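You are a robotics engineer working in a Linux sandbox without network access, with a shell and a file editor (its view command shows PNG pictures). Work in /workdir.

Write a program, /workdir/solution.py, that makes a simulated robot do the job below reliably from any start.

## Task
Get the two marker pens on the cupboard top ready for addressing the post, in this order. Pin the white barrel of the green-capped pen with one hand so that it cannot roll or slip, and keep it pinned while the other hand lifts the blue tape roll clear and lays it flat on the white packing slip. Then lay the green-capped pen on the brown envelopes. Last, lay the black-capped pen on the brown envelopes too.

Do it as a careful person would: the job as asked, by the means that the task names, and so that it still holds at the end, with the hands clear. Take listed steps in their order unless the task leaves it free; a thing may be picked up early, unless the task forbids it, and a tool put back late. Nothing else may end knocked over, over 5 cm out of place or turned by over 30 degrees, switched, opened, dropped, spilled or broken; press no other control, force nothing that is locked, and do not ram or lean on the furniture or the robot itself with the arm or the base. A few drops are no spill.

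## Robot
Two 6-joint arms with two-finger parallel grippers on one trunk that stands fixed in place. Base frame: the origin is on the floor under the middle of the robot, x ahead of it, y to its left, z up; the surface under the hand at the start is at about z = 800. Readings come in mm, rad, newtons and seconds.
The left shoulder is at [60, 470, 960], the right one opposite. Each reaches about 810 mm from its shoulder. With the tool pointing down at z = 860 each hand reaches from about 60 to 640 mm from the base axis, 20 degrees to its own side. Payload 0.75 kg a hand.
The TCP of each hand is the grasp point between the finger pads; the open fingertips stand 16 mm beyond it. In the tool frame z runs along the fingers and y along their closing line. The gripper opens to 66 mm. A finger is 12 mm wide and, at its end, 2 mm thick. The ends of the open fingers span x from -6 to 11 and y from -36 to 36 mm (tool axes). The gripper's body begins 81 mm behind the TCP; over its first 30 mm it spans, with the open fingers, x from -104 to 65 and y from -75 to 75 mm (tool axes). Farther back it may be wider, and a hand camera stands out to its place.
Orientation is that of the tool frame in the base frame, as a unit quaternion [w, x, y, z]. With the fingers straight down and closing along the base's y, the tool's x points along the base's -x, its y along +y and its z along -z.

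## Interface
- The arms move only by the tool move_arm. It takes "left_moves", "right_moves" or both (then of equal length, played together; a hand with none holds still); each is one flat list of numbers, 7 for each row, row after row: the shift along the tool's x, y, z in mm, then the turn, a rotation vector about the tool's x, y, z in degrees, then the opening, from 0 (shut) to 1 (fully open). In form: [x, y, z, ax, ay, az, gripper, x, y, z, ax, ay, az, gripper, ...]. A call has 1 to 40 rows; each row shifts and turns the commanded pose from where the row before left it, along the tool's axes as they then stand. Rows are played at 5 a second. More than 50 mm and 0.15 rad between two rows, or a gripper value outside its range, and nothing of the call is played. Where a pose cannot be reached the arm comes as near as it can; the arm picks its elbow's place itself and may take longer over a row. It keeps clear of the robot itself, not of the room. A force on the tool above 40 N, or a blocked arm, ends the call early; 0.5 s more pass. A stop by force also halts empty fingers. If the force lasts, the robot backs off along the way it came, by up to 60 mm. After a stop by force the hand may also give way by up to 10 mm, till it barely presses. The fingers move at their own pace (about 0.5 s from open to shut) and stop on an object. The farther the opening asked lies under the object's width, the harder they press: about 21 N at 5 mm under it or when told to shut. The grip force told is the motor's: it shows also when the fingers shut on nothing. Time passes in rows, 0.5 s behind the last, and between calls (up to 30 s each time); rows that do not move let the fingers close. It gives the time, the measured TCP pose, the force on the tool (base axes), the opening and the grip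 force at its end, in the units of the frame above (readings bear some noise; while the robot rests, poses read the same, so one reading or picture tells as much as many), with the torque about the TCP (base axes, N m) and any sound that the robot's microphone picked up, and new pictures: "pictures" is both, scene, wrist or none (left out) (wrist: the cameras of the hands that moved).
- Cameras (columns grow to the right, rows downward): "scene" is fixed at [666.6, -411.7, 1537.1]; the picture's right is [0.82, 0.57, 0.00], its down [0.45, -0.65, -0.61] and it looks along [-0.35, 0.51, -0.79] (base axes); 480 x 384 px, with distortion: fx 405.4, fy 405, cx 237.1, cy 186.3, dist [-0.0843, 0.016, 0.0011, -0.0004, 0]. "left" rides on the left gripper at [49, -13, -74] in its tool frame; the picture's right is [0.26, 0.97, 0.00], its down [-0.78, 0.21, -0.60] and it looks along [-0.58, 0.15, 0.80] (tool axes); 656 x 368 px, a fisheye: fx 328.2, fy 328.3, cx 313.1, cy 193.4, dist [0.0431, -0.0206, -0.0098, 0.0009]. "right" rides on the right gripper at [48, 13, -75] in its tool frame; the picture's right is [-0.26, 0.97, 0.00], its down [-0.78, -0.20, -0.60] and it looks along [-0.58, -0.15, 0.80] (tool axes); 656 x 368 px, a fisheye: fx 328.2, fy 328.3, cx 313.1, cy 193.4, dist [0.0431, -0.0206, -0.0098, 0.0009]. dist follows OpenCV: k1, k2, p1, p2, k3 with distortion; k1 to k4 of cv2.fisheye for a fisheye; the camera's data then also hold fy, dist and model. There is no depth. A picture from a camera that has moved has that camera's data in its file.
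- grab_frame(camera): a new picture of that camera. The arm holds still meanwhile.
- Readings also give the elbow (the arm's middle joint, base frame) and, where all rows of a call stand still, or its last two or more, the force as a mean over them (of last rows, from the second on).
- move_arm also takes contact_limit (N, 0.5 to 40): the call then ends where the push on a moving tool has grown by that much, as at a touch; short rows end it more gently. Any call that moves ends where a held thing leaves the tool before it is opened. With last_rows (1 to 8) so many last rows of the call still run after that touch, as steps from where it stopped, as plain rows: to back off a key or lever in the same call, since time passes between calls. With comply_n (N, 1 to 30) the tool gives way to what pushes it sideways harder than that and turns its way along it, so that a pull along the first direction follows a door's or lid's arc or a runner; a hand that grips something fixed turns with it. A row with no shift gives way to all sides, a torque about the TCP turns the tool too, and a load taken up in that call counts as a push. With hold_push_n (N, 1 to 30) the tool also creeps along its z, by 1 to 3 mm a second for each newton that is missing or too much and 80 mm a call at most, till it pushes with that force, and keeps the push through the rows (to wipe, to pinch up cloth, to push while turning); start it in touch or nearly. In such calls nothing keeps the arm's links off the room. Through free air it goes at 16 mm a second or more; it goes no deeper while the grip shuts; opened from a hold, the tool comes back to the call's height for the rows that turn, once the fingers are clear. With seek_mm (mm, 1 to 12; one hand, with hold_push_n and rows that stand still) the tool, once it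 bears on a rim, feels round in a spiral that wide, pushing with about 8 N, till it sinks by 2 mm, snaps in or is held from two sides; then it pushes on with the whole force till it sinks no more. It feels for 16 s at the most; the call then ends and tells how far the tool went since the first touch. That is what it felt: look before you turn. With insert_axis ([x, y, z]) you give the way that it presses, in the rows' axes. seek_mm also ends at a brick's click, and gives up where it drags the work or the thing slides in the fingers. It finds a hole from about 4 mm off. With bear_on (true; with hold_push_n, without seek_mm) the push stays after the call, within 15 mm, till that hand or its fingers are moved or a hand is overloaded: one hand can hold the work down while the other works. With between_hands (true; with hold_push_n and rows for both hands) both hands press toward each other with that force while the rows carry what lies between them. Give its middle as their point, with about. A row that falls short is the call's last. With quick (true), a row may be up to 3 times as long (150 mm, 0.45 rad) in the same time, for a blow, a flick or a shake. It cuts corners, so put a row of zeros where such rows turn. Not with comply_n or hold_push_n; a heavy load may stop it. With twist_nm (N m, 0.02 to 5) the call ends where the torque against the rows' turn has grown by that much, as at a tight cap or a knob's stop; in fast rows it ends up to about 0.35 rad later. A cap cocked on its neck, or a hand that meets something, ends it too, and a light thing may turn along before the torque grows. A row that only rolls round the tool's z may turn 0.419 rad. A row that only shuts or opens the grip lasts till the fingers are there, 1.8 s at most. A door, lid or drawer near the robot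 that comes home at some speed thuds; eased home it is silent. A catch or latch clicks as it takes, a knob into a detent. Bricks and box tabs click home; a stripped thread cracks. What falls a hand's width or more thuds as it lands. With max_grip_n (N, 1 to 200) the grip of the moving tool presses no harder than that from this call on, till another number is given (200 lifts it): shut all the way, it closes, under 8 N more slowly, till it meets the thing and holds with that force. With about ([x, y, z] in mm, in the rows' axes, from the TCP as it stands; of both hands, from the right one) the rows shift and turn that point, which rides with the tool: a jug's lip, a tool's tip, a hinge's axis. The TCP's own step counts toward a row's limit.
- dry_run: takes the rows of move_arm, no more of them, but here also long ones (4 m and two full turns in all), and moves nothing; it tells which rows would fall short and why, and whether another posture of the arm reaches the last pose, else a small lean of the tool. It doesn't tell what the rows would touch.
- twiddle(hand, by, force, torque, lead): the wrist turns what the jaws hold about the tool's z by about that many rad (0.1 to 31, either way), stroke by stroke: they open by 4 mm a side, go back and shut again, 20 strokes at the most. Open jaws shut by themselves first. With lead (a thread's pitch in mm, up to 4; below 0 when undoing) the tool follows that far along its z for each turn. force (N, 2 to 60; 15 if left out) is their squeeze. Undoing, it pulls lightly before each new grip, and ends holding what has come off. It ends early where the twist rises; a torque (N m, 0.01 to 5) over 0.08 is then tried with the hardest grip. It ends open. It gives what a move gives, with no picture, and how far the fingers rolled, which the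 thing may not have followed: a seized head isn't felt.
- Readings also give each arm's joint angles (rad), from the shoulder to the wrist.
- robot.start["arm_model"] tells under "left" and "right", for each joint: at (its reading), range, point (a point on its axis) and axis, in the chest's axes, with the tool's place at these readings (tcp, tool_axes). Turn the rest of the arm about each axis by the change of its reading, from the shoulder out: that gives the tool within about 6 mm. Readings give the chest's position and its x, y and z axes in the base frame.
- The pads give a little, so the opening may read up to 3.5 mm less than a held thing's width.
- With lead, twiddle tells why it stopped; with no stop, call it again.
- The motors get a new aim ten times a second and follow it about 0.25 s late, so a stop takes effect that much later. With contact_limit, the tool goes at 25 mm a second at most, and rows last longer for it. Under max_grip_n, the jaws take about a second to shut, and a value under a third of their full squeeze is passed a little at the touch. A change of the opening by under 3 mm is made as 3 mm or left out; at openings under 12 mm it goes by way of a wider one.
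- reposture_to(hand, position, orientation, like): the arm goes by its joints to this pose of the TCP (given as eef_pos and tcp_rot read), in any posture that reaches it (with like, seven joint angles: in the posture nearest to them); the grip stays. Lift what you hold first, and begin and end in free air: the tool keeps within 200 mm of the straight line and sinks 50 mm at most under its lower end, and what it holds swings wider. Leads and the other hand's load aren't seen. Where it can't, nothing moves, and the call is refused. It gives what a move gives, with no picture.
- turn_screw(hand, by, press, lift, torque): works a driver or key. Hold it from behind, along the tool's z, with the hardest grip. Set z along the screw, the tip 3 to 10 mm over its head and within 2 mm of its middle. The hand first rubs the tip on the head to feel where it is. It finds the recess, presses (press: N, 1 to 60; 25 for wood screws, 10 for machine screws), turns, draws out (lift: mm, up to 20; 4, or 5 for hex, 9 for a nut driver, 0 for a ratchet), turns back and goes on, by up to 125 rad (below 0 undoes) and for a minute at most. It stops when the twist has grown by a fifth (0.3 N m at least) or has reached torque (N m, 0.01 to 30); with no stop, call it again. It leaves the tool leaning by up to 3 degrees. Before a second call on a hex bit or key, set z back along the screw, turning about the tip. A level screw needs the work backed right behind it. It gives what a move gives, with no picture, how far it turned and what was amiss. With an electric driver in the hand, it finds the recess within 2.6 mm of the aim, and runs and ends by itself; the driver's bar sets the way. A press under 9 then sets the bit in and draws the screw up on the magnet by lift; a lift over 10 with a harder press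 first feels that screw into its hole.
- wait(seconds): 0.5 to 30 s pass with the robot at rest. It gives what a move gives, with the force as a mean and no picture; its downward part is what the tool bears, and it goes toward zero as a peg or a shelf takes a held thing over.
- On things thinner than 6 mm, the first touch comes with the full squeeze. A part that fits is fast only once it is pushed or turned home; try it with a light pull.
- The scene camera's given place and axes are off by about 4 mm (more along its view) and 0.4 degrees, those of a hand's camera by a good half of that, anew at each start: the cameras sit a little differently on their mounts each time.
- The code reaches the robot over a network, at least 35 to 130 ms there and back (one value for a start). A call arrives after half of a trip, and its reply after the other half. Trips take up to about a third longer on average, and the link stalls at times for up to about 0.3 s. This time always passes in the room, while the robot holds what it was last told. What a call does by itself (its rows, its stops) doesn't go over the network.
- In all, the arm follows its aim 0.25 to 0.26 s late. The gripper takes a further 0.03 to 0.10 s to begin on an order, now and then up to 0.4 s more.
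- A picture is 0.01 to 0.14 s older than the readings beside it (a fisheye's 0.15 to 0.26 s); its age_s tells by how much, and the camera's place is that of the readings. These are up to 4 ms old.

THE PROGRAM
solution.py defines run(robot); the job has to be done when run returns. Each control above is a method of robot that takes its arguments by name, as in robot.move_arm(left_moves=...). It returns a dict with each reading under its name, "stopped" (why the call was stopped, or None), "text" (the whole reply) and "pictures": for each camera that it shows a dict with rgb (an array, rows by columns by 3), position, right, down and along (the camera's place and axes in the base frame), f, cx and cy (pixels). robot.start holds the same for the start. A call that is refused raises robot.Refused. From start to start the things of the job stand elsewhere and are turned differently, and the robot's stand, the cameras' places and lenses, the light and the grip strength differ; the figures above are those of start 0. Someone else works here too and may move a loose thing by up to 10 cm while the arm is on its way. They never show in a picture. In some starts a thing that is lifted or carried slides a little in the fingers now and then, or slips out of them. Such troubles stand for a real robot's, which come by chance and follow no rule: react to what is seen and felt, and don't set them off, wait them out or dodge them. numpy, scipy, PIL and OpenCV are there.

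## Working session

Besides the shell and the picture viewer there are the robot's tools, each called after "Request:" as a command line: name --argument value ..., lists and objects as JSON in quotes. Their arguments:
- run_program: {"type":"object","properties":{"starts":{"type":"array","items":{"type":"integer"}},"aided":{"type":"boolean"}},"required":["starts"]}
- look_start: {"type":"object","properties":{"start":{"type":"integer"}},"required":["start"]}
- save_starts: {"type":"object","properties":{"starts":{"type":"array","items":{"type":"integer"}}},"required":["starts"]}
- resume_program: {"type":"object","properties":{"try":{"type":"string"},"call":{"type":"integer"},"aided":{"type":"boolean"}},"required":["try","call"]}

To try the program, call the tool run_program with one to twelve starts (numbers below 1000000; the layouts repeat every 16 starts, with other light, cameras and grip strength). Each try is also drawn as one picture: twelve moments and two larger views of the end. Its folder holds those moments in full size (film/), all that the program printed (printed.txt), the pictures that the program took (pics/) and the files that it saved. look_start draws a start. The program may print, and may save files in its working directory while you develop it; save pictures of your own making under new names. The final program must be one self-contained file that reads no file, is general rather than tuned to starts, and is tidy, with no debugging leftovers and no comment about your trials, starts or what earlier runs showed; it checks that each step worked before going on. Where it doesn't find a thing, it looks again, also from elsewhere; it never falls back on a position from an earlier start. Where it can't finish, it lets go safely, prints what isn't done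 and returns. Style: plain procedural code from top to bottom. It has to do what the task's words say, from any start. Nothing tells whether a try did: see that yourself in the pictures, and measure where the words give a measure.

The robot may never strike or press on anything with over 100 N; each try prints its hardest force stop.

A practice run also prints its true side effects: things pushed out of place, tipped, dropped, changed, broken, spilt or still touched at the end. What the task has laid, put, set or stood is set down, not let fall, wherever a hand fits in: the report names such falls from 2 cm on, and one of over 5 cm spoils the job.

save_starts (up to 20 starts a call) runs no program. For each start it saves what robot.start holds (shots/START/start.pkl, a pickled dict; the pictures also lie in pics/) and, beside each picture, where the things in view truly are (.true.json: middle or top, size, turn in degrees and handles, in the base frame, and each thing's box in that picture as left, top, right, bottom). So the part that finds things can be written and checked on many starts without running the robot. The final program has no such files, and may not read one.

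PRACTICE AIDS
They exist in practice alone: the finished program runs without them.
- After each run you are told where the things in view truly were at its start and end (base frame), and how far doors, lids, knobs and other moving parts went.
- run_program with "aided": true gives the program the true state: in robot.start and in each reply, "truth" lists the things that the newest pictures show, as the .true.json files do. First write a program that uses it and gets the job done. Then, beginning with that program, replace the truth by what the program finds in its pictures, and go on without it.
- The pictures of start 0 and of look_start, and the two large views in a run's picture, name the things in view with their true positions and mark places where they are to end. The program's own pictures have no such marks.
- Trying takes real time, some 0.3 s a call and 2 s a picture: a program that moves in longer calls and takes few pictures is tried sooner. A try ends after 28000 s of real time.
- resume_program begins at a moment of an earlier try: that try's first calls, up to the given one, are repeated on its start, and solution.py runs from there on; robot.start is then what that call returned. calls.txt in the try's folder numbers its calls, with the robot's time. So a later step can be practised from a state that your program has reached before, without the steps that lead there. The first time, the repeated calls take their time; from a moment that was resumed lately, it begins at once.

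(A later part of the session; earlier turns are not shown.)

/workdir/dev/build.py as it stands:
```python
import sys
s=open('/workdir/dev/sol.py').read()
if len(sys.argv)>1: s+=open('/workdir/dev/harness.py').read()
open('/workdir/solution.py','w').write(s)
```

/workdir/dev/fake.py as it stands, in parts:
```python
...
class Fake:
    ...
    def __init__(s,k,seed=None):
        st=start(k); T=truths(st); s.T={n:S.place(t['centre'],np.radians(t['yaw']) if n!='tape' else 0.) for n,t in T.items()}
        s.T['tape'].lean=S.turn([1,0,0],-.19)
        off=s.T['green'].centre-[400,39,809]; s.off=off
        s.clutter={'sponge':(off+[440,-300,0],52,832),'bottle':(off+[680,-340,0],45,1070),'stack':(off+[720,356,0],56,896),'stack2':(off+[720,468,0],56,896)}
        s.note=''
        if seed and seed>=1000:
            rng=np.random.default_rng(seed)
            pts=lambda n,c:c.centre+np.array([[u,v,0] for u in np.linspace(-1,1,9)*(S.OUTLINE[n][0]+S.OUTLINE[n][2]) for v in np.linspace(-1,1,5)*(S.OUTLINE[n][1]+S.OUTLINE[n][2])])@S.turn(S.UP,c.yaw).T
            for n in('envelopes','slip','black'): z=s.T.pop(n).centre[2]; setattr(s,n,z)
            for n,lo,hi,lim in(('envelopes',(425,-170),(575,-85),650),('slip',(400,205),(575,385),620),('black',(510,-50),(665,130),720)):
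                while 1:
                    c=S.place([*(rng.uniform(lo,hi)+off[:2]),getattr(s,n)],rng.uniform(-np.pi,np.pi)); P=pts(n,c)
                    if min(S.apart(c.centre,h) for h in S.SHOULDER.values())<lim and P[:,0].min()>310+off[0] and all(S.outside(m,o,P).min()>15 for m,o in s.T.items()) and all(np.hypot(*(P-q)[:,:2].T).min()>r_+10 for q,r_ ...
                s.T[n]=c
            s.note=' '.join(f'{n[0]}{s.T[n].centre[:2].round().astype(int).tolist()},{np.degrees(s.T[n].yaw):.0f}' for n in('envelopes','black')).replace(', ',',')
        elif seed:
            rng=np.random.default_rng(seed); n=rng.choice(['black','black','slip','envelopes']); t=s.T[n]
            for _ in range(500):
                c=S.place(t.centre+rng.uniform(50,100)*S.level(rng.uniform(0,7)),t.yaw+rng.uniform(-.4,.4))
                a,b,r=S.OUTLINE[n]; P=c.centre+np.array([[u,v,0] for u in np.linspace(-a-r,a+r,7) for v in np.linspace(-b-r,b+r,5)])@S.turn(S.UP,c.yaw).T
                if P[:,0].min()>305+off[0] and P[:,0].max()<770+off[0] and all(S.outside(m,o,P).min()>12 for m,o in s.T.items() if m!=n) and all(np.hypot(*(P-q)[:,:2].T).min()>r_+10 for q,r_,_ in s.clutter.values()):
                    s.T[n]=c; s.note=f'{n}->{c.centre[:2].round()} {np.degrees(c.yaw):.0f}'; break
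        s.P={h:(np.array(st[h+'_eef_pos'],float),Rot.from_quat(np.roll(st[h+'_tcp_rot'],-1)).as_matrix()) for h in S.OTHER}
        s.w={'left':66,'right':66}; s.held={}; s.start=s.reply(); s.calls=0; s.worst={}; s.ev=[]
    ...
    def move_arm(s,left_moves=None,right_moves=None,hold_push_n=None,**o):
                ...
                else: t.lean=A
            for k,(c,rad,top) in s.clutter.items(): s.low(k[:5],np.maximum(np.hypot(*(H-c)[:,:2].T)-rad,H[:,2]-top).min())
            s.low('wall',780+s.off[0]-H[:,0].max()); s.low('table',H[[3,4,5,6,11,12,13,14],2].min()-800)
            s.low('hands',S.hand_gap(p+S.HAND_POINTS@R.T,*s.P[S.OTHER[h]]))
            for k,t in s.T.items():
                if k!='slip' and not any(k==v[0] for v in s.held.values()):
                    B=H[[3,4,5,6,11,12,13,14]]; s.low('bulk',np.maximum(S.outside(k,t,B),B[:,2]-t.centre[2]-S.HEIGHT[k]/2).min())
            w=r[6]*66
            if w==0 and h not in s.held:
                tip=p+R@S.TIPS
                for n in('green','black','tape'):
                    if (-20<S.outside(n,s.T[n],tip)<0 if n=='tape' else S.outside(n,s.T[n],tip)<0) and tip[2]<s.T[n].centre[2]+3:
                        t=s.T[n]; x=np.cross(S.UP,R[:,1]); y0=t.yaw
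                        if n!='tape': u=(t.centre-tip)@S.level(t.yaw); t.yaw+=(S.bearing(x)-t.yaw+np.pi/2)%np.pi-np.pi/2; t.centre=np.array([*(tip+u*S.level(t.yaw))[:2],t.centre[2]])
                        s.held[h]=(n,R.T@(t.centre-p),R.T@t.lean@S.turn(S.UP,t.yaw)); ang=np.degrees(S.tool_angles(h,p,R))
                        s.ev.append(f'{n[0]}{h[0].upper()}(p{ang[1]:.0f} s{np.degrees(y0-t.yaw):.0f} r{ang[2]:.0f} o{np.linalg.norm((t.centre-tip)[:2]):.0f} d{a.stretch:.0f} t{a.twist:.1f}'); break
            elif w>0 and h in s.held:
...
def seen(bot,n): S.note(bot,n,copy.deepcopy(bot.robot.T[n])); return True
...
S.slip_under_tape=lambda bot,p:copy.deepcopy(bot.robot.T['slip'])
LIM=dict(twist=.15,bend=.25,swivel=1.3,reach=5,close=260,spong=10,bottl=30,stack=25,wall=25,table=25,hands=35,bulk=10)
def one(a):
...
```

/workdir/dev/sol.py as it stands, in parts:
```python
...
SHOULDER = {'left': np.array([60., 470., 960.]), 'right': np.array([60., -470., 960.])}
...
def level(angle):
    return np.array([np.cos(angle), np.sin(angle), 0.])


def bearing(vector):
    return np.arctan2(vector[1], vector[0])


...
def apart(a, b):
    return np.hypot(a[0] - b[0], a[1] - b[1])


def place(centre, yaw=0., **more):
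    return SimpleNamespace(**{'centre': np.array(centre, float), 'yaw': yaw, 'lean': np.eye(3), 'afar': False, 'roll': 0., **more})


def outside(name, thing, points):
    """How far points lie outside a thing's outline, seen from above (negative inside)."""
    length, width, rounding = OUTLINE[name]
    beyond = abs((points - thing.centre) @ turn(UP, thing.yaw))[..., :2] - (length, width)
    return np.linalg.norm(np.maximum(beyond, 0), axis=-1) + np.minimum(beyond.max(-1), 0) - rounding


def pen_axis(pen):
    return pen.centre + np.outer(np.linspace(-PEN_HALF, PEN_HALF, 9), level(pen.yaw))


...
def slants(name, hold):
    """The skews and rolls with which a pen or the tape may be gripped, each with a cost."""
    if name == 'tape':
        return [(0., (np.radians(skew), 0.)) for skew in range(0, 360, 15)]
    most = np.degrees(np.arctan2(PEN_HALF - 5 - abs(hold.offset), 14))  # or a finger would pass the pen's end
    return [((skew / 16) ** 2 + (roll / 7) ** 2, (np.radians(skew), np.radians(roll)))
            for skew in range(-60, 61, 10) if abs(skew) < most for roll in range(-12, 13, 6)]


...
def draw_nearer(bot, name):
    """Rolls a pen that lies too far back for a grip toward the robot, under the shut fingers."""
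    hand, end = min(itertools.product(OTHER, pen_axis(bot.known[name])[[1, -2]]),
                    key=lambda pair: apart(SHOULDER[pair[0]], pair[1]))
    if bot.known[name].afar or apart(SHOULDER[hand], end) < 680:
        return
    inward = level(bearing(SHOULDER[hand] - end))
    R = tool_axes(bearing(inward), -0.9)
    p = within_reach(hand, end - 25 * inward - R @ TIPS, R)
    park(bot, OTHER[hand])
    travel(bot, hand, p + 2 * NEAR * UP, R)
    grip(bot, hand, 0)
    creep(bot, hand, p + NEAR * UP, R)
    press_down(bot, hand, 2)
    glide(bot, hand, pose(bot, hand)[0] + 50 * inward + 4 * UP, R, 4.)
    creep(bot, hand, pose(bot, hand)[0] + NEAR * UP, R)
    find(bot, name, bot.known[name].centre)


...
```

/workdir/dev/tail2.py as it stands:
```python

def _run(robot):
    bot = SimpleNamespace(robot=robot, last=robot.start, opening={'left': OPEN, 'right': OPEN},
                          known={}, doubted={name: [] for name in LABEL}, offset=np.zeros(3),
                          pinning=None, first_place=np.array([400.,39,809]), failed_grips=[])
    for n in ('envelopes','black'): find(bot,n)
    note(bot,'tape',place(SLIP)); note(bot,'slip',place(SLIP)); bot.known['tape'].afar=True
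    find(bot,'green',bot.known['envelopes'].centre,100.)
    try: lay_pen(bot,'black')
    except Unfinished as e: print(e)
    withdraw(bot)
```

View /workdir/runs/022_start2000/film.png

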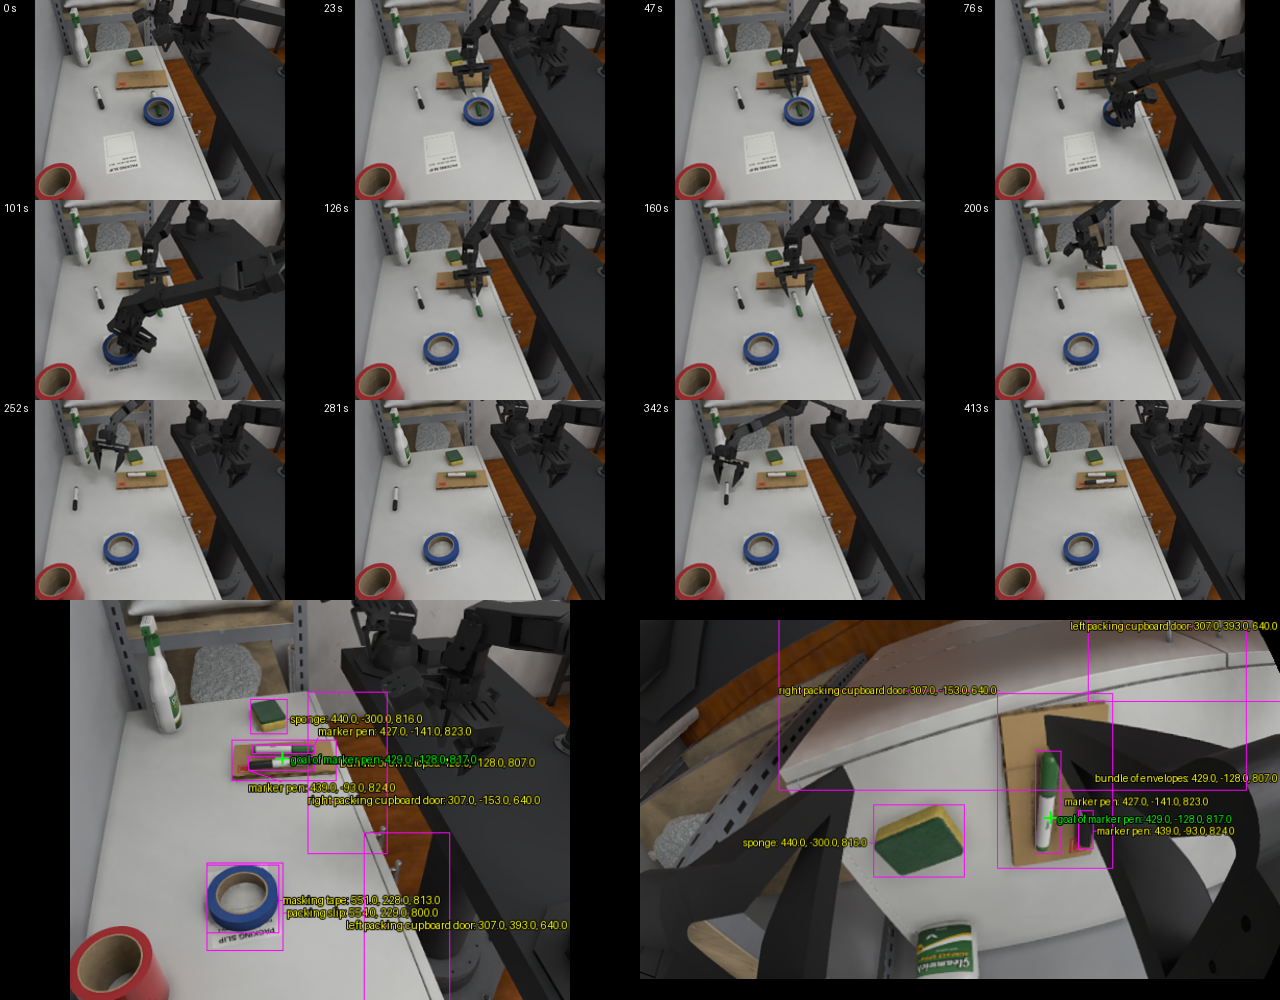

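```bash
cd /workdir/dev
sed -i 's/for skew in range(-60, 61, 10) if abs(skew) < most/for skew in range(-40, 41, 10) if abs(skew) < most/; s/apart(SHOULDER\[hand\], end) < 680:/apart(SHOULDER[hand], end) < 660:/' sol.py
python - <<'EOF'
s=open('fake.py').read()
s=s.replace("if w==0 and h not in s.held:","if w==0 and h not in s.held and not getattr(s,'drawing',0):")
s=s.replace("LIM=dict(","""_draw=S.draw_nearer
def draw(bot,n):
    r=bot.robot; c=r.calls; t=r.T[n]; r.drawing=1; _draw(bot,n); r.drawing=0
    if r.calls>c:
        h=min(S.OTHER,key=lambda h:min(S.apart(e,S.SHOULDER[h]) for e in S.pen_axis(t))); t.centre=t.centre+45*S.level(S.bearing(S.SHOULDER[h]-t.centre)); seen(bot,n); r.ev.append('DRAW')
S.draw_nearer=draw
LIM=dict(""")
s=s.replace("        elif seed:\n","""        elif seed and seed>=500:
            rng=np.random.default_rng(seed)
            while 1:
                c=S.place([rng.uniform(660,735)+off[0]*.5,rng.uniform(-110,110)+off[1]*.5,809],rng.uniform(-np.pi,np.pi)); P=S.pen_axis(c)
                if P[:,0].max()<770+off[0] and S.apart(c.centre,s.T['black'].centre)<135 and all(S.outside(m,o,P).min()>20 for m,o in s.T.items() if m!='black'): break
                if rng.uniform()<.001: c=s.T['black']; break
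            s.T['black']=c; s.note=f'far {c.centre[:2].round()} {np.degrees(c.yaw):.0f}'
        elif seed:
""")
open('fake.py','w').write(s)
EOF
timeout 560 python fake.py 500 532 | cut -c1-260
```

```text
(4, 501) far [671.  50.] -15 n191 4s gR(p-20 s0 r0 o2 d558 t-0.8>0.4 m39) bL(p36 s0 r0 o53 d575 t2.5>1.5) bR(p-10 s0 r0 o1 d538 t1.0>0.4 m33)  {'table': (15.88, 122)}
(5, 502) far [670. -52.] 113 n169 6s gR(p10 s-0 r0 o1 d544 t2.4>0.7 m39) DRAW bR(p-39 s30 r12 o0 d586 t-1.3>1.8 m33)  {'bend': (0.16, 121), 'table': (10.05, 120)}
(6, 503) far [670.   3.] -122 n148 4s gR(p-10 s-0 r0 o1 d547 t-0.7>0.7 m39) bR(p-46 s-0 r6 o44 d584 t-0.8>2.0 m33)  {'bend': (0.24, 131), 'table': (20.02, 119)}
(7, 504) far [662.  78.] 79 n192 5s gR(p-20 s0 r0 o2 d558 t-0.8>1.0 m39) bL(p-46 s-30 r-12 o0 d582 t1.3>1.9) bR(p-20 s0 r0 o2 d564 t-1.0>1.0 m33)  {'table': (19.69, 122)}
(8, 505) far [720.  39.] 109 n207 6s gR(p-20 s0 r0 o2 d558 t-0.8>1.0 m39) DRAW bL(p-46 s-20 r-6 o14 d584 t0.7>-1.7) bR(p10 s0 r0 o1 d548 t-1.8>-2.3 m33)  {'bend': (0.19, 119), 'table': (10.05, 118)}
(9, 506) far [ 708. -100.] -15 n146 4s gR(p-20 s0 r0 o2 d488 t-1.2>0.3 m39) bR(p-39 s-20 r-6 o54 d584 t0.8>1.7 m33)  
(10, 507) far [ 705. -133.] 35 n148 5s gR(p-20 s0 r0 o2 d488 t-1.2>0.3 m39) bR(p-39 s0 r6 o14 d580 t-0.2>1.5 m33)  
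(11, 508) far [661.  60.] 123 n189 7s gR(p20 s0 r0 o2 d516 t2.2>2.3 m39) bL(p-46 s-10 r-0 o3 d581 t0.5>-1.6) bR(p-20 s0 r0 o2 d528 t1.5>-0.9 m33)  {'table': (20.13, 120)}
(12, 509) far [688.  98.] 45 n192 22s gR(p20 s-0 r-0 o2 d554 t2.4>1.7 m32) bL(p-46 s40 r12 o45 d586 t-1.3>-1.5) bR(p20 s0 r0 o2 d539 t1.0>1.8 m39)  {'wall': (11.8, 132), 'table': (19.69, 122)}
(13, 510) far [517. 103.] 76 n193 5s gR(p-20 s0 r0 o2 d558 t-0.8>0.8 m39) bL(p10 s0 r6 o1 d554 t-1.9>-2.2) bR(p-20 s0 r0 o2 d551 t-0.6>0.9 m33)  
(14, 511) far [701.   9.] -4 n190 4s gR(p-20 s-0 r0 o2 d558 t-0.8>1.0 m39) bL(p-46 s20 r12 o55 d586 t-0.4>-1.9) bR(p20 s0 r0 o2 d547 t-1.9>-2.1 m33)  {'wall': (22.89, 125), 'table': (19.69, 120)}
(15, 512) far [698. 125.] -167 n191 4s gR(p-30 s10 r0 o13 d579 t-0.7>1.2 m39) bL(p36 s10 r-6 o44 d580 t2.2>1.6) bR(p29 s-10 r0 o2 d553 t-2.1>-2.0 m33)  {'table': (15.06, 122)}
(0, 513) far [689. -52.] 11 n150 3s gR(p20 s-0 r0 o2 d554 t2.4>0.7 m39) bR(p-39 s-10 r0 o53 d578 t0.5>1.9 m33)  
(1, 514) far [727.  57.] 91 n213 7s gR(p-30 s10 r0 o13 d579 t-0.7>1.2 m39) DRAW bL(p-46 s-30 r-6 o44 d580 t1.1>1.9) bR(p-30 s0 r0 o2 d562 t-0.7>1.1 m33)  {'bend': (0.19, 125), 'table': (10.05, 124)}
(2, 515) far [714.  26.] -74 n205 6s gR(p-20 s0 r0 o2 d558 t-0.8>0.9 m39) DRAW bL(p-46 s-20 r-6 o29 d577 t0.8>-1.7) bR(p10 s0 r0 o1 d548 t-1.8>-2.3 m33)  {'bend': (0.19, 117), 'table': (10.05, 116)}
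(3, 516) far [666.  34.] -171 n191 3s gR(p-20 s0 r0 o2 d558 t-0.8>0.9 m39) bL(p-46 s20 r0 o53 d579 t-1.0>-1.8) bR(p10 s-0 r-0 o1 d548 t-1.7>-2.4 m33)  {'table': (20.13, 122)}
(4, 517) far [677.  59.] 43 n214 6s gR(p-20 s0 r0 o2 d558 t-0.8>0.4 m39) DRAW bL(p36 s30 r-12 o15 d585 t1.9>1.6) bR(p-10 s0 r0 o1 d540 t1.0>0.4 m33)  {'bend': (0.16, 123), 'table': (10.05, 122)}
(5, 518) far [682. -78.] 135 n169 5s gR(p10 s-0 r0 o1 d544 t2.4>0.7 m39) DRAW bR(p36 s-30 r12 o0 d581 t-1.9>-1.4 m33)  {'bend': (0.14, 119), 'table': (10.05, 118), 'bulk': (4.15, 119)}
(6, 519) far [661.  -1.] 152 n191 3s gR(p-10 s-0 r0 o1 d547 t-0.7>0.7 m39) bL(p-46 s0 r-0 o42 d571 t-0.5>-1.7) bR(p10 s-0 r0 o1 d535 t-1.8>-2.3 m33)  {'table': (20.13, 122)}
(7, 520) far [667.  -0.] 174 n191 4s gR(p-20 s0 r0 o2 d558 t-0.8>1.0 m39) bL(p-46 s10 r6 o54 d578 t-0.9>-1.9) bR(p20 s-0 r0 o2 d546 t-1.9>-2.1 m33)  {'table': (20.02, 122)}
(8, 521) far [686.  67.] 78 n188 3s gR(p-20 s0 r0 o2 d558 t-0.8>1.0 m39) bL(p-46 s-40 r-12 o45 d586 t1.1>-1.8) bR(p10 s0 r0 o1 d548 t-1.8>-2.3 m33)  {'bend': (0.23, 130), 'table': (19.69, 118)}
(9, 522) far [686. -41.] 175 n181 5s gR(p-20 s0 r0 o2 d488 t-1.2>0.3 m39) bR(p-46 s-10 r-6 o54 d583 t1.1>2.0) bR(p-20 s0 r0 o2 d511 t1.1>0.4 m33)  {'table': (20.02, 117)}
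(10, 523) far [ 737. -140.] -72 n209 8s gR(p-20 s0 r0 o2 d488 t-1.2>0.3 m39) DRAW bR(p-46 s40 r12 o0 d577 t-1.4>-1.8) bR(p-20 s-0 r0 o2 d509 t-1.0>0.4 m33)  {'bend': (0.19, 123), 'table': (10.05, 122)}
(11, 524) far [668.  76.] 81 n190 6s gR(p20 s0 r0 o2 d516 t2.2>2.3 m39) bL(p-46 s-30 r-12 o0 d585 t1.2>1.4) bR(p20 s0 r0 o2 d498 t2.0>2.2 m33)  {'table': (19.69, 120)}
(12, 525) far [702.  84.] -14 n191 21s gR(p20 s-0 r-0 o2 d554 t2.4>1.7 m32) bL(p36 s0 r0 o53 d578 t2.6>1.9) bR(p20 s0 r0 o2 d537 t1.0>1.8 m39)  {'wall': (12.98, 127), 'table': (15.88, 122)}
(13, 526) far [517. 103.] 76 n193 5s gR(p-20 s0 r0 o2 d558 t-0.8>0.8 m39) bL(p10 s0 r6 o1 d554 t-1.9>-2.2) bR(p-20 s0 r0 o2 d551 t-0.6>0.9 m33)  
(14, 527) far [698.  -6.] -61 n219 6s gR(p-20 s-0 r0 o2 d558 t-0.8>1.0 m39) DRAW bL(p-46 s-10 r0 o27 d579 t0.6>-1.9) bR(p20 s0 r0 o2 d546 t-1.9>-2.1 m33)  {'bend': (0.19, 126), 'table': (10.05, 125)}
(15, 528) far [696.   2.] -122 n148 4s gR(p-30 s10 r0 o13 d579 t-0.7>1.2 m39) bR(p-46 s20 r12 o55 d586 t0.1>1.8 m33)  {'table': (19.69, 119), 'bulk': (5.69, 119)}
(0, 529) far [669. -28.] 165 n150 3s gR(p20 s-0 r0 o2 d554 t2.4>0.7 m39) bR(p-46 s-20 r-12 o45 d583 t1.2>2.0 m33)  {'table': (19.69, 121)}
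(1, 530) far [713. 127.] -11 n193 4s gR(p-30 s10 r0 o13 d579 t-0.7>1.2 m39) bL(p36 s-0 r0 o43 d576 t2.6>1.6) bR(p29 s-10 r0 o2 d552 t-2.1>-2.0 m33)  {'table': (15.88, 124)}
(2, 531) far [707.  85.] -26 n185 3s gR(p-20 s0 r0 o2 d558 t-0.8>0.9 m39) bL(p-46 s0 r0 o27 d572 t-0.2>-1.7) bR(p10 s-0 r0 o1 d548 t-1.7>-2.3 m33)  {'wall': (13.07, 126), 'table': (20.13, 116)}
(3, 532) far [683.  57.] 32 n192 3s gR(p-20 s0 r0 o2 d558 t-0.8>0.9 m39) bL(p-46 s40 r12 o30 d587 t-0.9>-1.8) bR(p10 s0 r0 o1 d537 t-2.1>-2.4 m33)  {'table': (19.69, 122)}
```

```bash
cd /workdir/dev; sed -i 's/pose(bot, hand)\[0\] + 50 \* inward + 4 \* UP/pose(bot, hand)[0] + 45 * inward + 4 * UP/' sol.py; cp sol.py sol_v8.py; timeout 280 python fake.py | cut -c1-220; timeout 280 python fake.py 0 48 | grep -i "draw\|stop\|not done" | cut -c1-260; python build.py debug; cat sm.sh
```

```text
(0, None)  n150 3s gR(p20 s0 r0 o34 d526 t2.3 tL(p-3 s0 r-11 o45 d440 t2.3>1.9)>2.3) gR(p20 s-0 r0 o2 d554 t2.4>0.7 m39) bR(p-39 s30 r6 o14 d581 t-1.0>1.8 m33)  
(1, None)  n193 5s gR(p30 s0 r0 o34 d570 t2.2 tL(p-5 s0 r-9 o45 d443 t2.2>1.7)>2.2) gR(p-30 s10 r0 o13 d579 t-0.7>1.2 m39) bL(p36 s-20 r6 o1 d570 t-2.2>-1.6) bR(p-30 s0 r0 o2 d563 t-0.7>1.1 m33)  {'table': (15.06, 124)}
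(2, None)  n185 4s gR(p20 s-0 r0 o34 d526 t2.3 tL(p-3 s0 r-11 o45 d440 t2.3>2.1)>2.3) gR(p-20 s0 r0 o2 d558 t-0.8>0.9 m39) bL(p29 s-10 r6 o14 d581 t-1.9>-2.2) bR(p10 s-0 r0 o1 d559 t2.2>0.6 m33)  
(3, None)  n191 3s gR(p20 s-0 r0 o34 d526 t2.3 tL(p-3 s0 r11 o45 d461 t-0.3>-0.2)>2.3) gR(p-20 s0 r0 o2 d558 t-0.8>0.9 m39) bL(p29 s0 r0 o2 d577 t2.3>2.1) bR(p10 s-0 r-0 o1 d548 t-1.7>-2.4 m33)  
(4, None)  n191 4s gR(p20 s0 r0 o34 d526 t2.3 tL(p-3 s0 r-11 o45 d440 t2.3>2.2)>2.3) gR(p-20 s0 r0 o2 d558 t-0.8>0.4 m39) bL(p29 s10 r-6 o1 d573 t1.8>1.8) bR(p-10 s0 r0 o1 d539 t1.0>0.4 m33)  
(5, None)  n144 1s gR(p20 s0 r0 o34 d489 t2.2 tL(p-3 s0 r-11 o45 d474 t2.2>2.3)>2.2) gR(p10 s-0 r0 o1 d544 t2.4>0.7 m39) bR(p29 s0 r0 o2 d570 t-2.6>-1.7 m33)  
(6, None)  n148 1s gR(p20 s0 r0 o34 d489 t2.2 tL(p-3 s0 r-11 o45 d474 t2.2>1.2)>2.2) gR(p-10 s-0 r0 o1 d547 t-0.7>0.7 m39) bR(p-30 s0 r6 o1 d543 t-0.6>1.3 m33)  
(7, None)  n148 4s gR(p20 s0 r0 o34 d526 t2.3 tL(p-3 s0 r-11 o45 d440 t2.3>1.2)>2.3) gR(p-20 s0 r0 o2 d558 t-0.8>1.0 m39) bR(p-30 s10 r0 o43 d580 t-0.4>1.4 m33)  
(8, None)  n187 3s gR(p20 s-0 r0 o34 d526 t2.3 tL(p-3 s0 r-11 o45 d440 t2.3>2.2)>2.3) gR(p-20 s0 r0 o2 d558 t-0.8>1.0 m39) bL(p36 s-10 r0 o28 d573 t2.5>1.8) bR(p10 s-0 r-0 o1 d548 t-1.7>-2.3 m33)  {'table': (15.88, 118)}
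(9, None)  n146 5s gR(p20 s0 r-0 o34 d465 t1.9 tL(p-5 s0 r-9 o45 d578 t1.8>2.0)>1.9) gR(p-20 s0 r0 o2 d488 t-1.2>0.3 m39) bR(p36 s-10 r6 o29 d584 t-2.1>-1.7 m33)  {'twist': (0.14, 144), 'table': (15.06, 117)}
(10, None)  n148 5s gR(p20 s0 r-0 o34 d465 t1.9 tL(p-5 s0 r-9 o45 d578 t1.8>1.9)>1.9) gR(p-20 s0 r0 o2 d488 t-1.2>0.3 m39) bR(p-39 s0 r6 o1 d577 t-0.7>1.5 m33)  
(11, None)  n189 6s gR(p20 s0 r0 o34 d489 t2.2 tL(p-3 s0 r-11 o45 d474 t2.2>2.2)>2.2) gR(p20 s0 r0 o2 d516 t2.2>2.3 m39) bL(p-30 s0 r0 o2 d533 t0.7>0.1) bR(p20 s0 r0 o2 d500 t1.6>2.2 m33)  
(12, None)  n191 20s gR(p20 s-0 r-0 o34 d526 t2.3 tL(p-3 s0 r11 o45 d462 t-0.3>-0.2)>2.3) gR(p20 s-0 r-0 o2 d554 t2.4>1.7 m32) bL(p29 s10 r0 o2 d572 t2.1>2.2) bR(p20 s10 r0 o2 d548 t1.2>1.8 m39)  
(13, None)  n193 4s gR(p20 s0 r0 o34 d526 t2.3 tL(p-3 s0 r11 o45 d462 t-0.3>0.1)>2.3) gR(p-20 s0 r0 o2 d558 t-0.8>0.8 m39) bL(p10 s0 r6 o1 d554 t-1.9>-2.2) bR(p-20 s0 r0 o2 d551 t-0.6>0.9 m33)  
(14, None)  n189 3s gR(p20 s-0 r0 o34 d526 t2.3 tL(p-3 s0 r-11 o45 d440 t2.3>2.0)>2.3) gR(p-20 s-0 r0 o2 d558 t-0.8>1.0 m39) bL(p36 s-0 r0 o13 d569 t2.5>1.5) bR(p20 s0 r0 o2 d545 t-1.9>-2.1 m33)  {'table': (15.88, 120)}
(15, None)  n191 4s gR(p30 s0 r0 o34 d570 t2.2 tL(p-5 s0 r-9 o45 d443 t2.2>1.4)>2.2) gR(p-30 s10 r0 o13 d579 t-0.7>1.2 m39) bL(p29 s10 r-6 o1 d575 t2.1>1.9) bR(p29 s-10 r0 o2 d553 t-2.1>-2.0 m33)  
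#!/bin/bash
# sm.sh PREFIX : anomalies per run
for r in /workdir/runs/$1*; do echo "== $(basename $r) $(grep -c '^ *take ' $r/trace.txt) takes; $(grep -o 'tape_miss -> .*' $r/trace.txt | tr '\n' ' ')"; grep -E "\} take -> False|\} bring -> False|rests_on_envelopes.*False|has_moved -> True|STOP|SOUND|confirm.*False|^ +find .*\{|creep.*-> False" $r/trace.txt | grep -v "^ find" | sed 's/, /,/g; s/^ */ /' | cut -c1-60 | tr '\n' '|'; echo; done
```

Request:
run_program --starts '[3008,3009,3010,3012,3013,3014,3016,3017,3020,3021,3022,3023]'

```text
start 3008: the program ran to its end; ended at 329 s after 248 calls; force stops 0; side effects: none; picture: runs/023_start3008/film.png
truly, at the start (base frame, mm): marker pen middle [400.0, 39.0, 809.0], turned 90.0 degrees; masking tape middle [401.0, 98.0, 822.0], turned -89.0 degrees; packing slip middle [554.0, 229.0, 800.0], turned 1.0 degrees; bundle of envelopes middle [429.0, -128.0, 807.0], turned -7.0 degrees; marker pen middle [619.0, -43.0, 809.0], turned 101.0 degrees; sponge middle [440.0, -300.0, 816.0]; right packing cupboard door middle [307.0, -153.0, 640.0], turned to 0.0 degrees (shut 0.0, open 108.0); spray bottle trigger middle [680.0, -303.0, 1025.0], turned to -0.0 degrees (shut 0.0, open 20.0); spray bottle middle [680.0, -340.0, 935.0], turned -90.0 degrees
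truly, at the end (base frame, mm): marker pen middle [413.0, -134.0, 824.0], turned -9.0 degrees; masking tape middle [551.0, 231.0, 813.0], turned -44.0 degrees; packing slip middle [555.0, 229.0, 800.0], turned 1.0 degrees; bundle of envelopes middle [429.0, -128.0, 807.0], turned -7.0 degrees; marker pen middle [436.0, -94.0, 823.0], turned -4.0 degrees; sponge middle [440.0, -300.0, 816.0]; right packing cupboard door middle [307.0, -153.0, 640.0], turned to 0.0 degrees (shut 0.0, open 108.0); left packing cupboard door middle [307.0, 393.0, 640.0], turned to 0.0 degrees (shut 0.0, open 108.0)
truly, parts that move: right packing cupboard door turns from 0 (shut) to 108 (open) degrees: 0 at the start, 0 to 0 on the way, 0 at the end; spray bottle trigger turns from 0 (shut) to 20 (open) degrees: -0 at the start, -0 to -0 on the way, -0 at the end; left packing cupboard door turns from 0 (shut) to 108 (open) degrees: 0 at the start, 0 to 0 on the way, 0 at the end
All done.

start 3009: the program ran to its end; ended at 423 s after 299 calls; force stops 0; side effects: none; picture: runs/023_start3009/film.png
truly, at the start (base frame, mm): marker pen middle [450.0, 89.0, 809.0], turned 90.0 degrees; masking tape middle [451.0, 148.0, 822.0], turned -89.0 degrees; packing slip middle [557.0, 381.0, 800.0], turned 127.0 degrees; bundle of envelopes middle [510.0, -100.0, 807.0], turned 0.0 degrees; marker pen middle [602.0, 55.0, 809.0], turned -91.0 degrees; sponge middle [490.0, -250.0, 816.0]; right packing cupboard door middle [357.0, -103.0, 640.0], turned to 0.0 degrees (shut 0.0, open 108.0); packing tape roll middle [770.0, 406.0, 872.0], turned -90.0 degrees; left packing cupboard door middle [357.0, 443.0, 640.0], turned to 0.0 degrees (shut 0.0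, open 108.0); spray bottle trigger middle [730.0, -253.0, 1025.0], turned to -0.0 degrees (shut 0.0, open 20.0); packing tape roll middle [770.0, 406.0, 824.0], turned -90.0 degrees
truly, at the end (base frame, mm): marker pen middle [495.0, -114.0, 823.0], turned -2.0 degrees; masking tape middle [553.0, 393.0, 813.0], turned -59.0 degrees; packing slip middle [557.0, 381.0, 800.0], turned 127.0 degrees; bundle of envelopes middle [511.0, -100.0, 807.0], turned 0.0 degrees; marker pen middle [501.0, -67.0, 823.0], turned -178.0 degrees; sponge middle [490.0, -250.0, 816.0]; right packing cupboard door middle [357.0, -103.0, 640.0], turned to 0.0 degrees (shut 0.0, open 108.0)
truly, parts that move: right packing cupboard door turns from 0 (shut) to 108 (open) degrees: 0 at the start, 0 to 0 on the way, 0 at the end; left packing cupboard door turns from 0 (shut) to 108 (open) degrees: 0 at the start, 0 to 0 on the way, 0 at the end; spray bottle trigger turns from 0 (shut) to 20 (open) degrees: -0 at the start, -0 to -0 on the way, -0 at the end
All done.

start 3010: the program ran to its end; ended at 394 s after 287 calls; force stops 0; side effects: none; picture: runs/023_start3010/film.png
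truly, at the start (base frame, mm): marker pen middle [400.0, 39.0, 809.0], turned 90.0 degrees; masking tape middle [401.0, 98.0, 822.0], turned -89.0 degrees; packing slip middle [476.0, 228.0, 800.0], turned -49.0 degrees; bundle of envelopes middle [445.0, -166.0, 807.0], turned 2.0 degrees; marker pen middle [604.0, 99.0, 809.0], turned -98.0 degrees; sponge middle [440.0, -300.0, 816.0]; right packing cupboard door middle [307.0, -153.0, 640.0], turned to 0.0 degrees (shut 0.0, open 108.0); spray bottle trigger middle [680.0, -303.0, 1025.0], turned to -0.0 degrees (shut 0.0, open 20.0); packing tape roll middle [720.0, 356.0, 872.0], turned -90.0 degrees; left packing cupboard door middle [307.0, 393.0, 640.0], turned to 0.0 degrees (shut 0.0, open 108.0); packing tape roll middle [720.0, 356.0, 824.0], turned -90.0 degrees; spray bottle middle [680.0, -340.0, 935.0], turned -90.0 degrees
truly, at the end (base frame, mm): marker pen middle [439.0, -186.0, 823.0], turned 8.0 degrees; masking tape middle [477.0, 232.0, 813.0], turned -92.0 degrees; packing slip middle [476.0, 228.0, 800.0], turned -49.0 degrees; bundle of envelopes middle [445.0, -166.0, 807.0], turned 2.0 degrees; marker pen middle [443.0, -148.0, 823.0], turned 4.0 degrees; sponge middle [440.0, -300.0, 816.0]; right packing cupboard door middle [307.0, -153.0, 640.0], turned to 0.0 degrees (shut 0.0, open 108.0); left packing cupboard door middle [307.0, 393.0, 640.0], turned to 0.0 degrees (shut 0.0, open 108.0)
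truly, parts that move: right packing cupboard door turns from 0 (shut) to 108 (open) degrees: 0 at the start, 0 to 0 on the way, 0 at the end; spray bottle trigger turns from 0 (shut) to 20 (open) degrees: -0 at the start, -0 to -0 on the way, -0 at the end; left packing cupboard door turns from 0 (shut) to 108 (open) degrees: 0 at the start, 0 to 0 on the way, 0 at the end
All done.

start 3012: the program ran to its end; ended at 401 s after 298 calls; force stops 0; side effects: none; picture: runs/023_start3012/film.png
truly, at the start (base frame, mm): marker pen middle [400.0, 39.0, 809.0], turned 90.0 degrees; masking tape middle [401.0, 98.0, 822.0], turned -89.0 degrees; packing slip middle [462.0, 258.0, 800.0], turned 117.0 degrees; bundle of envelopes middle [472.0, -137.0, 807.0], turned 24.0 degrees; marker pen middle [591.0, 105.0, 809.0], turned -149.0 degrees; sponge middle [440.0, -300.0, 816.0]; spray bottle trigger middle [680.0, -303.0, 1025.0], turned to -0.0 degrees (shut 0.0, open 20.0); right packing cupboard door middle [307.0, -153.0, 640.0], turned to 0.0 degrees (shut 0.0, open 108.0); packing tape roll middle [720.0, 356.0, 872.0], turned -90.0 degrees; spray bottle middle [680.0, -340.0, 935.0], turned -90.0 degrees; packing tape roll middle [720.0, 356.0, 824.0], turned -90.0 degrees
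truly, at the end (base frame, mm): marker pen middle [478.0, -155.0, 823.0], turned 23.0 degrees; masking tape middle [460.0, 262.0, 813.0], turned -85.0 degrees; packing slip middle [462.0, 258.0, 800.0], turned 117.0 degrees; bundle of envelopes middle [473.0, -136.0, 807.0], turned 24.0 degrees; marker pen middle [470.0, -108.0, 823.0], turned -158.0 degrees; sponge middle [440.0, -300.0, 816.0]; right packing cupboard door middle [307.0, -153.0, 640.0], turned to 0.0 degrees (shut 0.0, open 108.0); left packing cupboard door middle [307.0, 393.0, 640.0], turned to 0.0 degrees (shut 0.0, open 108.0)
truly, parts that move: spray bottle trigger turns from 0 (shut) to 20 (open) degrees: -0 at the start, -0 to -0 on the way, -0 at the end; right packing cupboard door turns from 0 (shut) to 108 (open) degrees: 0 at the start, 0 to 0 on the way, 0 at the end; left packing cupboard door turns from 0 (shut) to 108 (open) degrees: 0 at the start, 0 to 0 on the way, 0 at the end
All done.

start 3013: the program ran to its end; ended at 329 s after 231 calls; force stops 0; side effects: none; picture: runs/023_start3013/film.png
truly, at the start (base frame, mm): marker pen middle [400.0, -11.0, 809.0], turned 90.0 degrees; masking tape middle [401.0, 48.0, 822.0], turned -89.0 degrees; packing slip middle [528.0, 159.0, 800.0], turned -152.0 degrees; bundle of envelopes middle [434.0, -186.0, 807.0], turned 172.0 degrees; marker pen middle [584.0, -59.0, 809.0], turned -162.0 degrees; sponge middle [440.0, -350.0, 816.0]; spray bottle trigger middle [680.0, -353.0, 1025.0], turned to -0.0 degrees (shut 0.0, open 20.0); left packing cupboard door middle [307.0, 343.0, 640.0], turned to 0.0 degrees (shut 0.0, open 108.0); right packing cupboard door middle [307.0, -203.0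, 640.0], turned to 0.0 degrees (shut 0.0, open 108.0); packing tape roll middle [720.0, 306.0, 872.0], turned -90.0 degrees
truly, at the end (base frame, mm): marker pen middle [433.0, -207.0, 823.0], turned 172.0 degrees; masking tape middle [530.0, 159.0, 813.0], turned -88.0 degrees; packing slip middle [529.0, 158.0, 800.0], turned -152.0 degrees; bundle of envelopes middle [434.0, -186.0, 807.0], turned 172.0 degrees; marker pen middle [428.0, -158.0, 823.0], turned 172.0 degrees; sponge middle [440.0, -350.0, 816.0]; right packing cupboard door middle [307.0, -203.0, 640.0], turned to 0.0 degrees (shut 0.0, open 108.0); left packing cupboard door middle [307.0, 343.0, 640.0], turned to 0.0 degrees (shut 0.0, open 108.0)
truly, parts that move: spray bottle trigger turns from 0 (shut) to 20 (open) degrees: -0 at the start, -0 to -0 on the way, -0 at the end; left packing cupboard door turns from 0 (shut) to 108 (open) degrees: 0 at the start, 0 to 0 on the way, 0 at the end; right packing cupboard door turns from 0 (shut) to 108 (open) degrees: 0 at the start, 0 to 0 on the way, 0 at the end
All done.

start 3014: the program ran to its end; ended at 320 s after 225 calls; force stops 0; side effects: none; picture: runs/023_start3014/film.png
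truly, at the start (base frame, mm): marker pen middle [400.0, -11.0, 809.0], turned 90.0 degrees; masking tape middle [401.0, 48.0, 822.0], turned -89.0 degrees; packing slip middle [566.0, 275.0, 800.0], turned 83.0 degrees; bundle of envelopes middle [485.0, -188.0, 807.0], turned 177.0 degrees; marker pen middle [544.0, -44.0, 809.0], turned -116.0 degrees; sponge middle [440.0, -350.0, 816.0]; right packing cupboard door middle [307.0, -203.0, 640.0], turned to 0.0 degrees (shut 0.0, open 108.0)
truly, at the end (base frame, mm): marker pen middle [475.0, -215.0, 823.0], turned -8.0 degrees; masking tape middle [564.0, 268.0, 813.0], turned -43.0 degrees; packing slip middle [566.0, 275.0, 800.0], turned 83.0 degrees; bundle of envelopes middle [483.0, -193.0, 807.0], turned 177.0 degrees; marker pen middle [497.0, -180.0, 823.0], turned 176.0 degrees; sponge middle [440.0, -350.0, 816.0]; right packing cupboard door middle [307.0, -203.0, 640.0], turned to 0.0 degrees (shut 0.0, open 108.0); left packing cupboard door middle [307.0, 343.0, 640.0], turned to 0.0 degrees (shut 0.0, open 108.0)
truly, parts that move: right packing cupboard door turns from 0 (shut) to 108 (open) degrees: 0 at the start, 0 to 0 on the way, 0 at the end; left packing cupboard door turns from 0 (shut) to 108 (open) degrees: 0 at the start, 0 to 0 on the way, 0 at the end; spray bottle trigger turns from 0 (shut) to 20 (open) degrees: -0 at the start, -0 to -0 on the way, -0 at the end
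All done.

start 3016: the program ran to its end; ended at 386 s after 273 calls; force stops 0; side effects: none; picture: runs/023_start3016/film.png
truly, at the start (base frame, mm): marker pen middle [400.0, 39.0, 809.0], turned 90.0 degrees; masking tape middle [401.0, 98.0, 822.0], turned -89.0 degrees; packing slip middle [533.0, 216.0, 800.0], turned 46.0 degrees; bundle of envelopes middle [436.0, -144.0, 807.0], turned 180.0 degrees; marker pen middle [600.0, -5.0, 809.0], turned 149.0 degrees; sponge middle [440.0, -300.0, 816.0]; spray bottle trigger middle [680.0, -303.0, 1025.0], turned to -0.0 degrees (shut 0.0, open 20.0); right packing cupboard door middle [307.0, -153.0, 640.0], turned to 0.0 degrees (shut 0.0, open 108.0); spray bottle middle [680.0, -340.0, 935.0], turned -90.0 degrees
truly, at the end (base frame, mm): marker pen middle [436.0, -158.0, 823.0], turned -3.0 degrees; masking tape middle [534.0, 216.0, 813.0], turned -15.0 degrees; packing slip middle [533.0, 216.0, 800.0], turned 46.0 degrees; bundle of envelopes middle [437.0, -144.0, 807.0], turned 180.0 degrees; marker pen middle [441.0, -113.0, 823.0], turned -179.0 degrees; sponge middle [440.0, -300.0, 816.0]; right packing cupboard door middle [307.0, -153.0, 640.0], turned to 0.0 degrees (shut 0.0, open 108.0); left packing cupboard door middle [307.0, 393.0, 640.0], turned to 0.0 degrees (shut 0.0, open 108.0)
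truly, parts that move: spray bottle trigger turns from 0 (shut) to 20 (open) degrees: -0 at the start, -0 to -0 on the way, -0 at the end; right packing cupboard door turns from 0 (shut) to 108 (open) degrees: 0 at the start, 0 to 0 on the way, 0 at the end; left packing cupboard door turns from 0 (shut) to 108 (open) degrees: 0 at the start, 0 to 0 on the way, 0 at the end
The tape roll slipped out of the fingers.
All done.

start 3017: the program ran to its end; ended at 319 s after 233 calls; force stops 0; side effects: none; picture: runs/023_start3017/film.png
truly, at the start (base frame, mm): marker pen middle [450.0, -111.0, 809.0], turned 90.0 degrees; masking tape middle [451.0, -52.0, 822.0], turned -89.0 degrees; packing slip middle [463.0, 152.0, 800.0], turned -20.0 degrees; bundle of envelopes middle [500.0, -291.0, 807.0], turned -169.0 degrees; marker pen middle [707.0, -172.0, 809.0], turned -21.0 degrees; sponge middle [490.0, -450.0, 816.0]; right packing cupboard door middle [357.0, -303.0, 640.0], turned to 0.0 degrees (shut 0.0, open 108.0); spray bottle trigger middle [730.0, -453.0, 1025.0], turned to -0.0 degrees (shut 0.0, open 20.0)
truly, at the end (base frame, mm): marker pen middle [503.0, -300.0, 823.0], turned 10.0 degrees; masking tape middle [461.0, 152.0, 813.0], turned -91.0 degrees; packing slip middle [463.0, 152.0, 800.0], turned -21.0 degrees; bundle of envelopes middle [500.0, -291.0, 807.0], turned -169.0 degrees; marker pen middle [495.0, -254.0, 823.0], turned 11.0 degrees; left packing cupboard door middle [357.0, 243.0, 640.0], turned to 0.0 degrees (shut 0.0, open 108.0); right packing cupboard door middle [357.0, -303.0, 640.0], turned to 0.0 degrees (shut 0.0, open 108.0); sponge middle [490.0, -450.0, 816.0]
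truly, parts that move: right packing cupboard door turns from 0 (shut) to 108 (open) degrees: 0 at the start, 0 to 0 on the way, 0 at the end; spray bottle trigger turns from 0 (shut) to 20 (open) degrees: -0 at the start, -0 to -0 on the way, -0 at the end; left packing cupboard door turns from 0 (shut) to 108 (open) degrees: 0 at the start, 0 to 0 on the way, 0 at the end
All done.

start 3020: the program ran to its end; ended at 419 s after 289 calls; force stops 0; side effects: none; picture: runs/023_start3020/film.png
truly, at the start (base frame, mm): marker pen middle [400.0, 39.0, 809.0], turned 90.0 degrees; masking tape middle [401.0, 98.0, 822.0], turned -89.0 degrees; packing slip middle [415.0, 260.0, 800.0], turned 153.0 degrees; bundle of envelopes middle [557.0, -100.0, 807.0], turned 101.0 degrees; marker pen middle [601.0, 124.0, 809.0], turned -159.0 degrees; sponge middle [440.0, -300.0, 816.0]; spray bottle trigger middle [680.0, -303.0, 1025.0], turned to -0.0 degrees (shut 0.0, open 20.0); right packing cupboard door middle [307.0, -153.0, 640.0], turned to 0.0 degrees (shut 0.0, open 108.0); spray bottle middle [680.0, -340.0, 935.0], turned -90.0 degrees
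truly, at the end (base frame, mm): marker pen middle [540.0, -97.0, 823.0], turned 95.0 degrees; masking tape middle [418.0, 265.0, 813.0], turned -53.0 degrees; packing slip middle [415.0, 260.0, 800.0], turned 153.0 degrees; bundle of envelopes middle [557.0, -100.0, 807.0], turned 101.0 degrees; marker pen middle [592.0, -99.0, 822.0], turned 91.0 degrees; sponge middle [440.0, -300.0, 816.0]; right packing cupboard door middle [307.0, -153.0, 640.0], turned to 0.0 degrees (shut 0.0, open 108.0); left packing cupboard door middle [307.0, 393.0, 640.0], turned to 0.0 degrees (shut 0.0, open 108.0)
truly, parts that move: spray bottle trigger turns from 0 (shut) to 20 (open) degrees: -0 at the start, -0 to -0 on the way, -0 at the end; right packing cupboard door turns from 0 (shut) to 108 (open) degrees: 0 at the start, 0 to 0 on the way, 0 at the end; left packing cupboard door turns from 0 (shut) to 108 (open) degrees: 0 at the start, 0 to 0 on the way, 0 at the end
All done.

start 3021: the program ran to its end; ended at 365 s after 261 calls; force stops 0; side effects: none; picture: runs/023_start3021/film.png
truly, at the start (base frame, mm): marker pen middle [400.0, 39.0, 809.0], turned 90.0 degrees; masking tape middle [401.0, 98.0, 822.0], turned -89.0 degrees; packing slip middle [404.0, 377.0, 800.0], turned 35.0 degrees; bundle of envelopes middle [501.0, -139.0, 807.0], turned 3.0 degrees; marker pen middle [517.0, 103.0, 809.0], turned 76.0 degrees; packing tape roll middle [720.0, 356.0, 872.0], turned -90.0 degrees; packing tape roll middle [720.0, 356.0, 824.0], turned -90.0 degrees; packing tape roll middle [720.0, 468.0, 872.0], turned -90.0 degrees; packing tape roll middle [720.0, 468.0, 824.0], turned -90.0 degrees; sponge middle [440.0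, -300.0, 816.0]; packing tape roll middle [720.0, 580.0, 872.0], turned -90.0 degrees; packing tape roll middle [720.0, 580.0, 824.0], turned -90.0 degrees; left packing cupboard door middle [307.0, 393.0, 640.0], turned to 0.0 degrees (shut 0.0, open 108.0); right packing cupboard door middle [307.0, -153.0, 640.0], turned to 0.0 degrees (shut 0.0, open 108.0)
truly, at the end (base frame, mm): marker pen middle [496.0, -152.0, 823.0], turned 5.0 degrees; masking tape middle [401.0, 385.0, 813.0], turned -40.0 degrees; packing slip middle [404.0, 377.0, 800.0], turned 35.0 degrees; bundle of envelopes middle [500.0, -134.0, 807.0], turned 3.0 degrees; marker pen middle [483.0, -113.0, 823.0], turned 6.0 degrees; sponge middle [440.0, -300.0, 816.0]; right packing cupboard door middle [307.0, -153.0, 640.0], turned to 0.0 degrees (shut 0.0, open 108.0); left packing cupboard door middle [307.0, 393.0, 640.0], turned to 0.0 degrees (shut 0.0, open 108.0)
truly, parts that move: left packing cupboard door turns from 0 (shut) to 108 (open) degrees: 0 at the start, 0 to 0 on the way, 0 at the end; right packing cupboard door turns from 0 (shut) to 108 (open) degrees: 0 at the start, 0 to 0 on the way, 0 at the end; spray bottle trigger turns from 0 (shut) to 20 (open) degrees: -0 at the start, -0 to -0 on the way, -0 at the end
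All done.

start 3022: the program ran to its end; ended at 319 s after 233 calls; force stops 0; side effects: none; picture: runs/023_start3022/film.png
truly, at the start (base frame, mm): marker pen middle [400.0, 39.0, 809.0], turned 90.0 degrees; masking tape middle [401.0, 98.0, 822.0], turned -89.0 degrees; packing slip middle [552.0, 288.0, 800.0], turned -149.0 degrees; bundle of envelopes middle [489.0, -127.0, 807.0], turned 176.0 degrees; marker pen middle [570.0, -10.0, 809.0], turned -23.0 degrees; sponge middle [440.0, -300.0, 816.0]; right packing cupboard door middle [307.0, -153.0, 640.0], turned to 0.0 degrees (shut 0.0, open 108.0); spray bottle trigger middle [680.0, -303.0, 1025.0], turned to -0.0 degrees (shut 0.0, open 20.0); spray bottle middle [680.0, -340.0, 935.0], turned -90.0 degrees
truly, at the end (base frame, mm): marker pen middle [472.0, -140.0, 823.0], turned -2.0 degrees; masking tape middle [553.0, 292.0, 813.0], turned -47.0 degrees; packing slip middle [552.0, 288.0, 800.0], turned -149.0 degrees; bundle of envelopes middle [489.0, -127.0, 807.0], turned 176.0 degrees; marker pen middle [497.0, -99.0, 823.0], turned -4.0 degrees; sponge middle [440.0, -300.0, 816.0]; right packing cupboard door middle [307.0, -153.0, 640.0], turned to 0.0 degrees (shut 0.0, open 108.0); left packing cupboard door middle [307.0, 393.0, 640.0], turned to 0.0 degrees (shut 0.0, open 108.0)
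truly, parts that move: right packing cupboard door turns from 0 (shut) to 108 (open) degrees: 0 at the start, 0 to 0 on the way, 0 at the end; spray bottle trigger turns from 0 (shut) to 20 (open) degrees: -0 at the start, -0 to -0 on the way, -0 at the end; left packing cupboard door turns from 0 (shut) to 108 (open) degrees: 0 at the start, 0 to 0 on the way, 0 at the end
All done.

start 3023: the program ran to its end; ended at 420 s after 302 calls; force stops 0; side effects: none; picture: runs/023_start3023/film.png
truly, at the start (base frame, mm): marker pen middle [450.0, 89.0, 809.0], turned 90.0 degrees; masking tape middle [451.0, 148.0, 822.0], turned -89.0 degrees; packing slip middle [570.0, 401.0, 800.0], turned -101.0 degrees; bundle of envelopes middle [510.0, -100.0, 807.0], turned 0.0 degrees; marker pen middle [601.0, 84.0, 809.0], turned 15.0 degrees; sponge middle [490.0, -250.0, 816.0]; right packing cupboard door middle [357.0, -103.0, 640.0], turned to 0.0 degrees (shut 0.0, open 108.0); spray bottle trigger middle [730.0, -253.0, 1025.0], turned to -0.0 degrees (shut 0.0, open 20.0); packing tape roll middle [770.0, 406.0, 872.0], turned -90.0 degrees
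truly, at the end (base frame, mm): marker pen middle [521.0, -117.0, 823.0], turned -1.0 degrees; masking tape middle [565.0, 408.0, 813.0], turned -10.0 degrees; packing slip middle [570.0, 401.0, 800.0], turned -101.0 degrees; bundle of envelopes middle [512.0, -99.0, 807.0], turned 0.0 degrees; marker pen middle [517.0, -74.0, 822.0], turned 0.0 degrees; sponge middle [490.0, -250.0, 816.0]; right packing cupboard door middle [357.0, -103.0, 640.0], turned to 0.0 degrees (shut 0.0, open 108.0)
truly, parts that move: right packing cupboard door turns from 0 (shut) to 108 (open) degrees: 0 at the start, 0 to 0 on the way, 0 at the end; spray bottle trigger turns from 0 (shut) to 20 (open) degrees: -0 at the start, -0 to -0 on the way, -0 at the end; left packing cupboard door turns from 0 (shut) to 108 (open) degrees: 0 at the start, 0 to 0 on the way, 0 at the end
All done.
```

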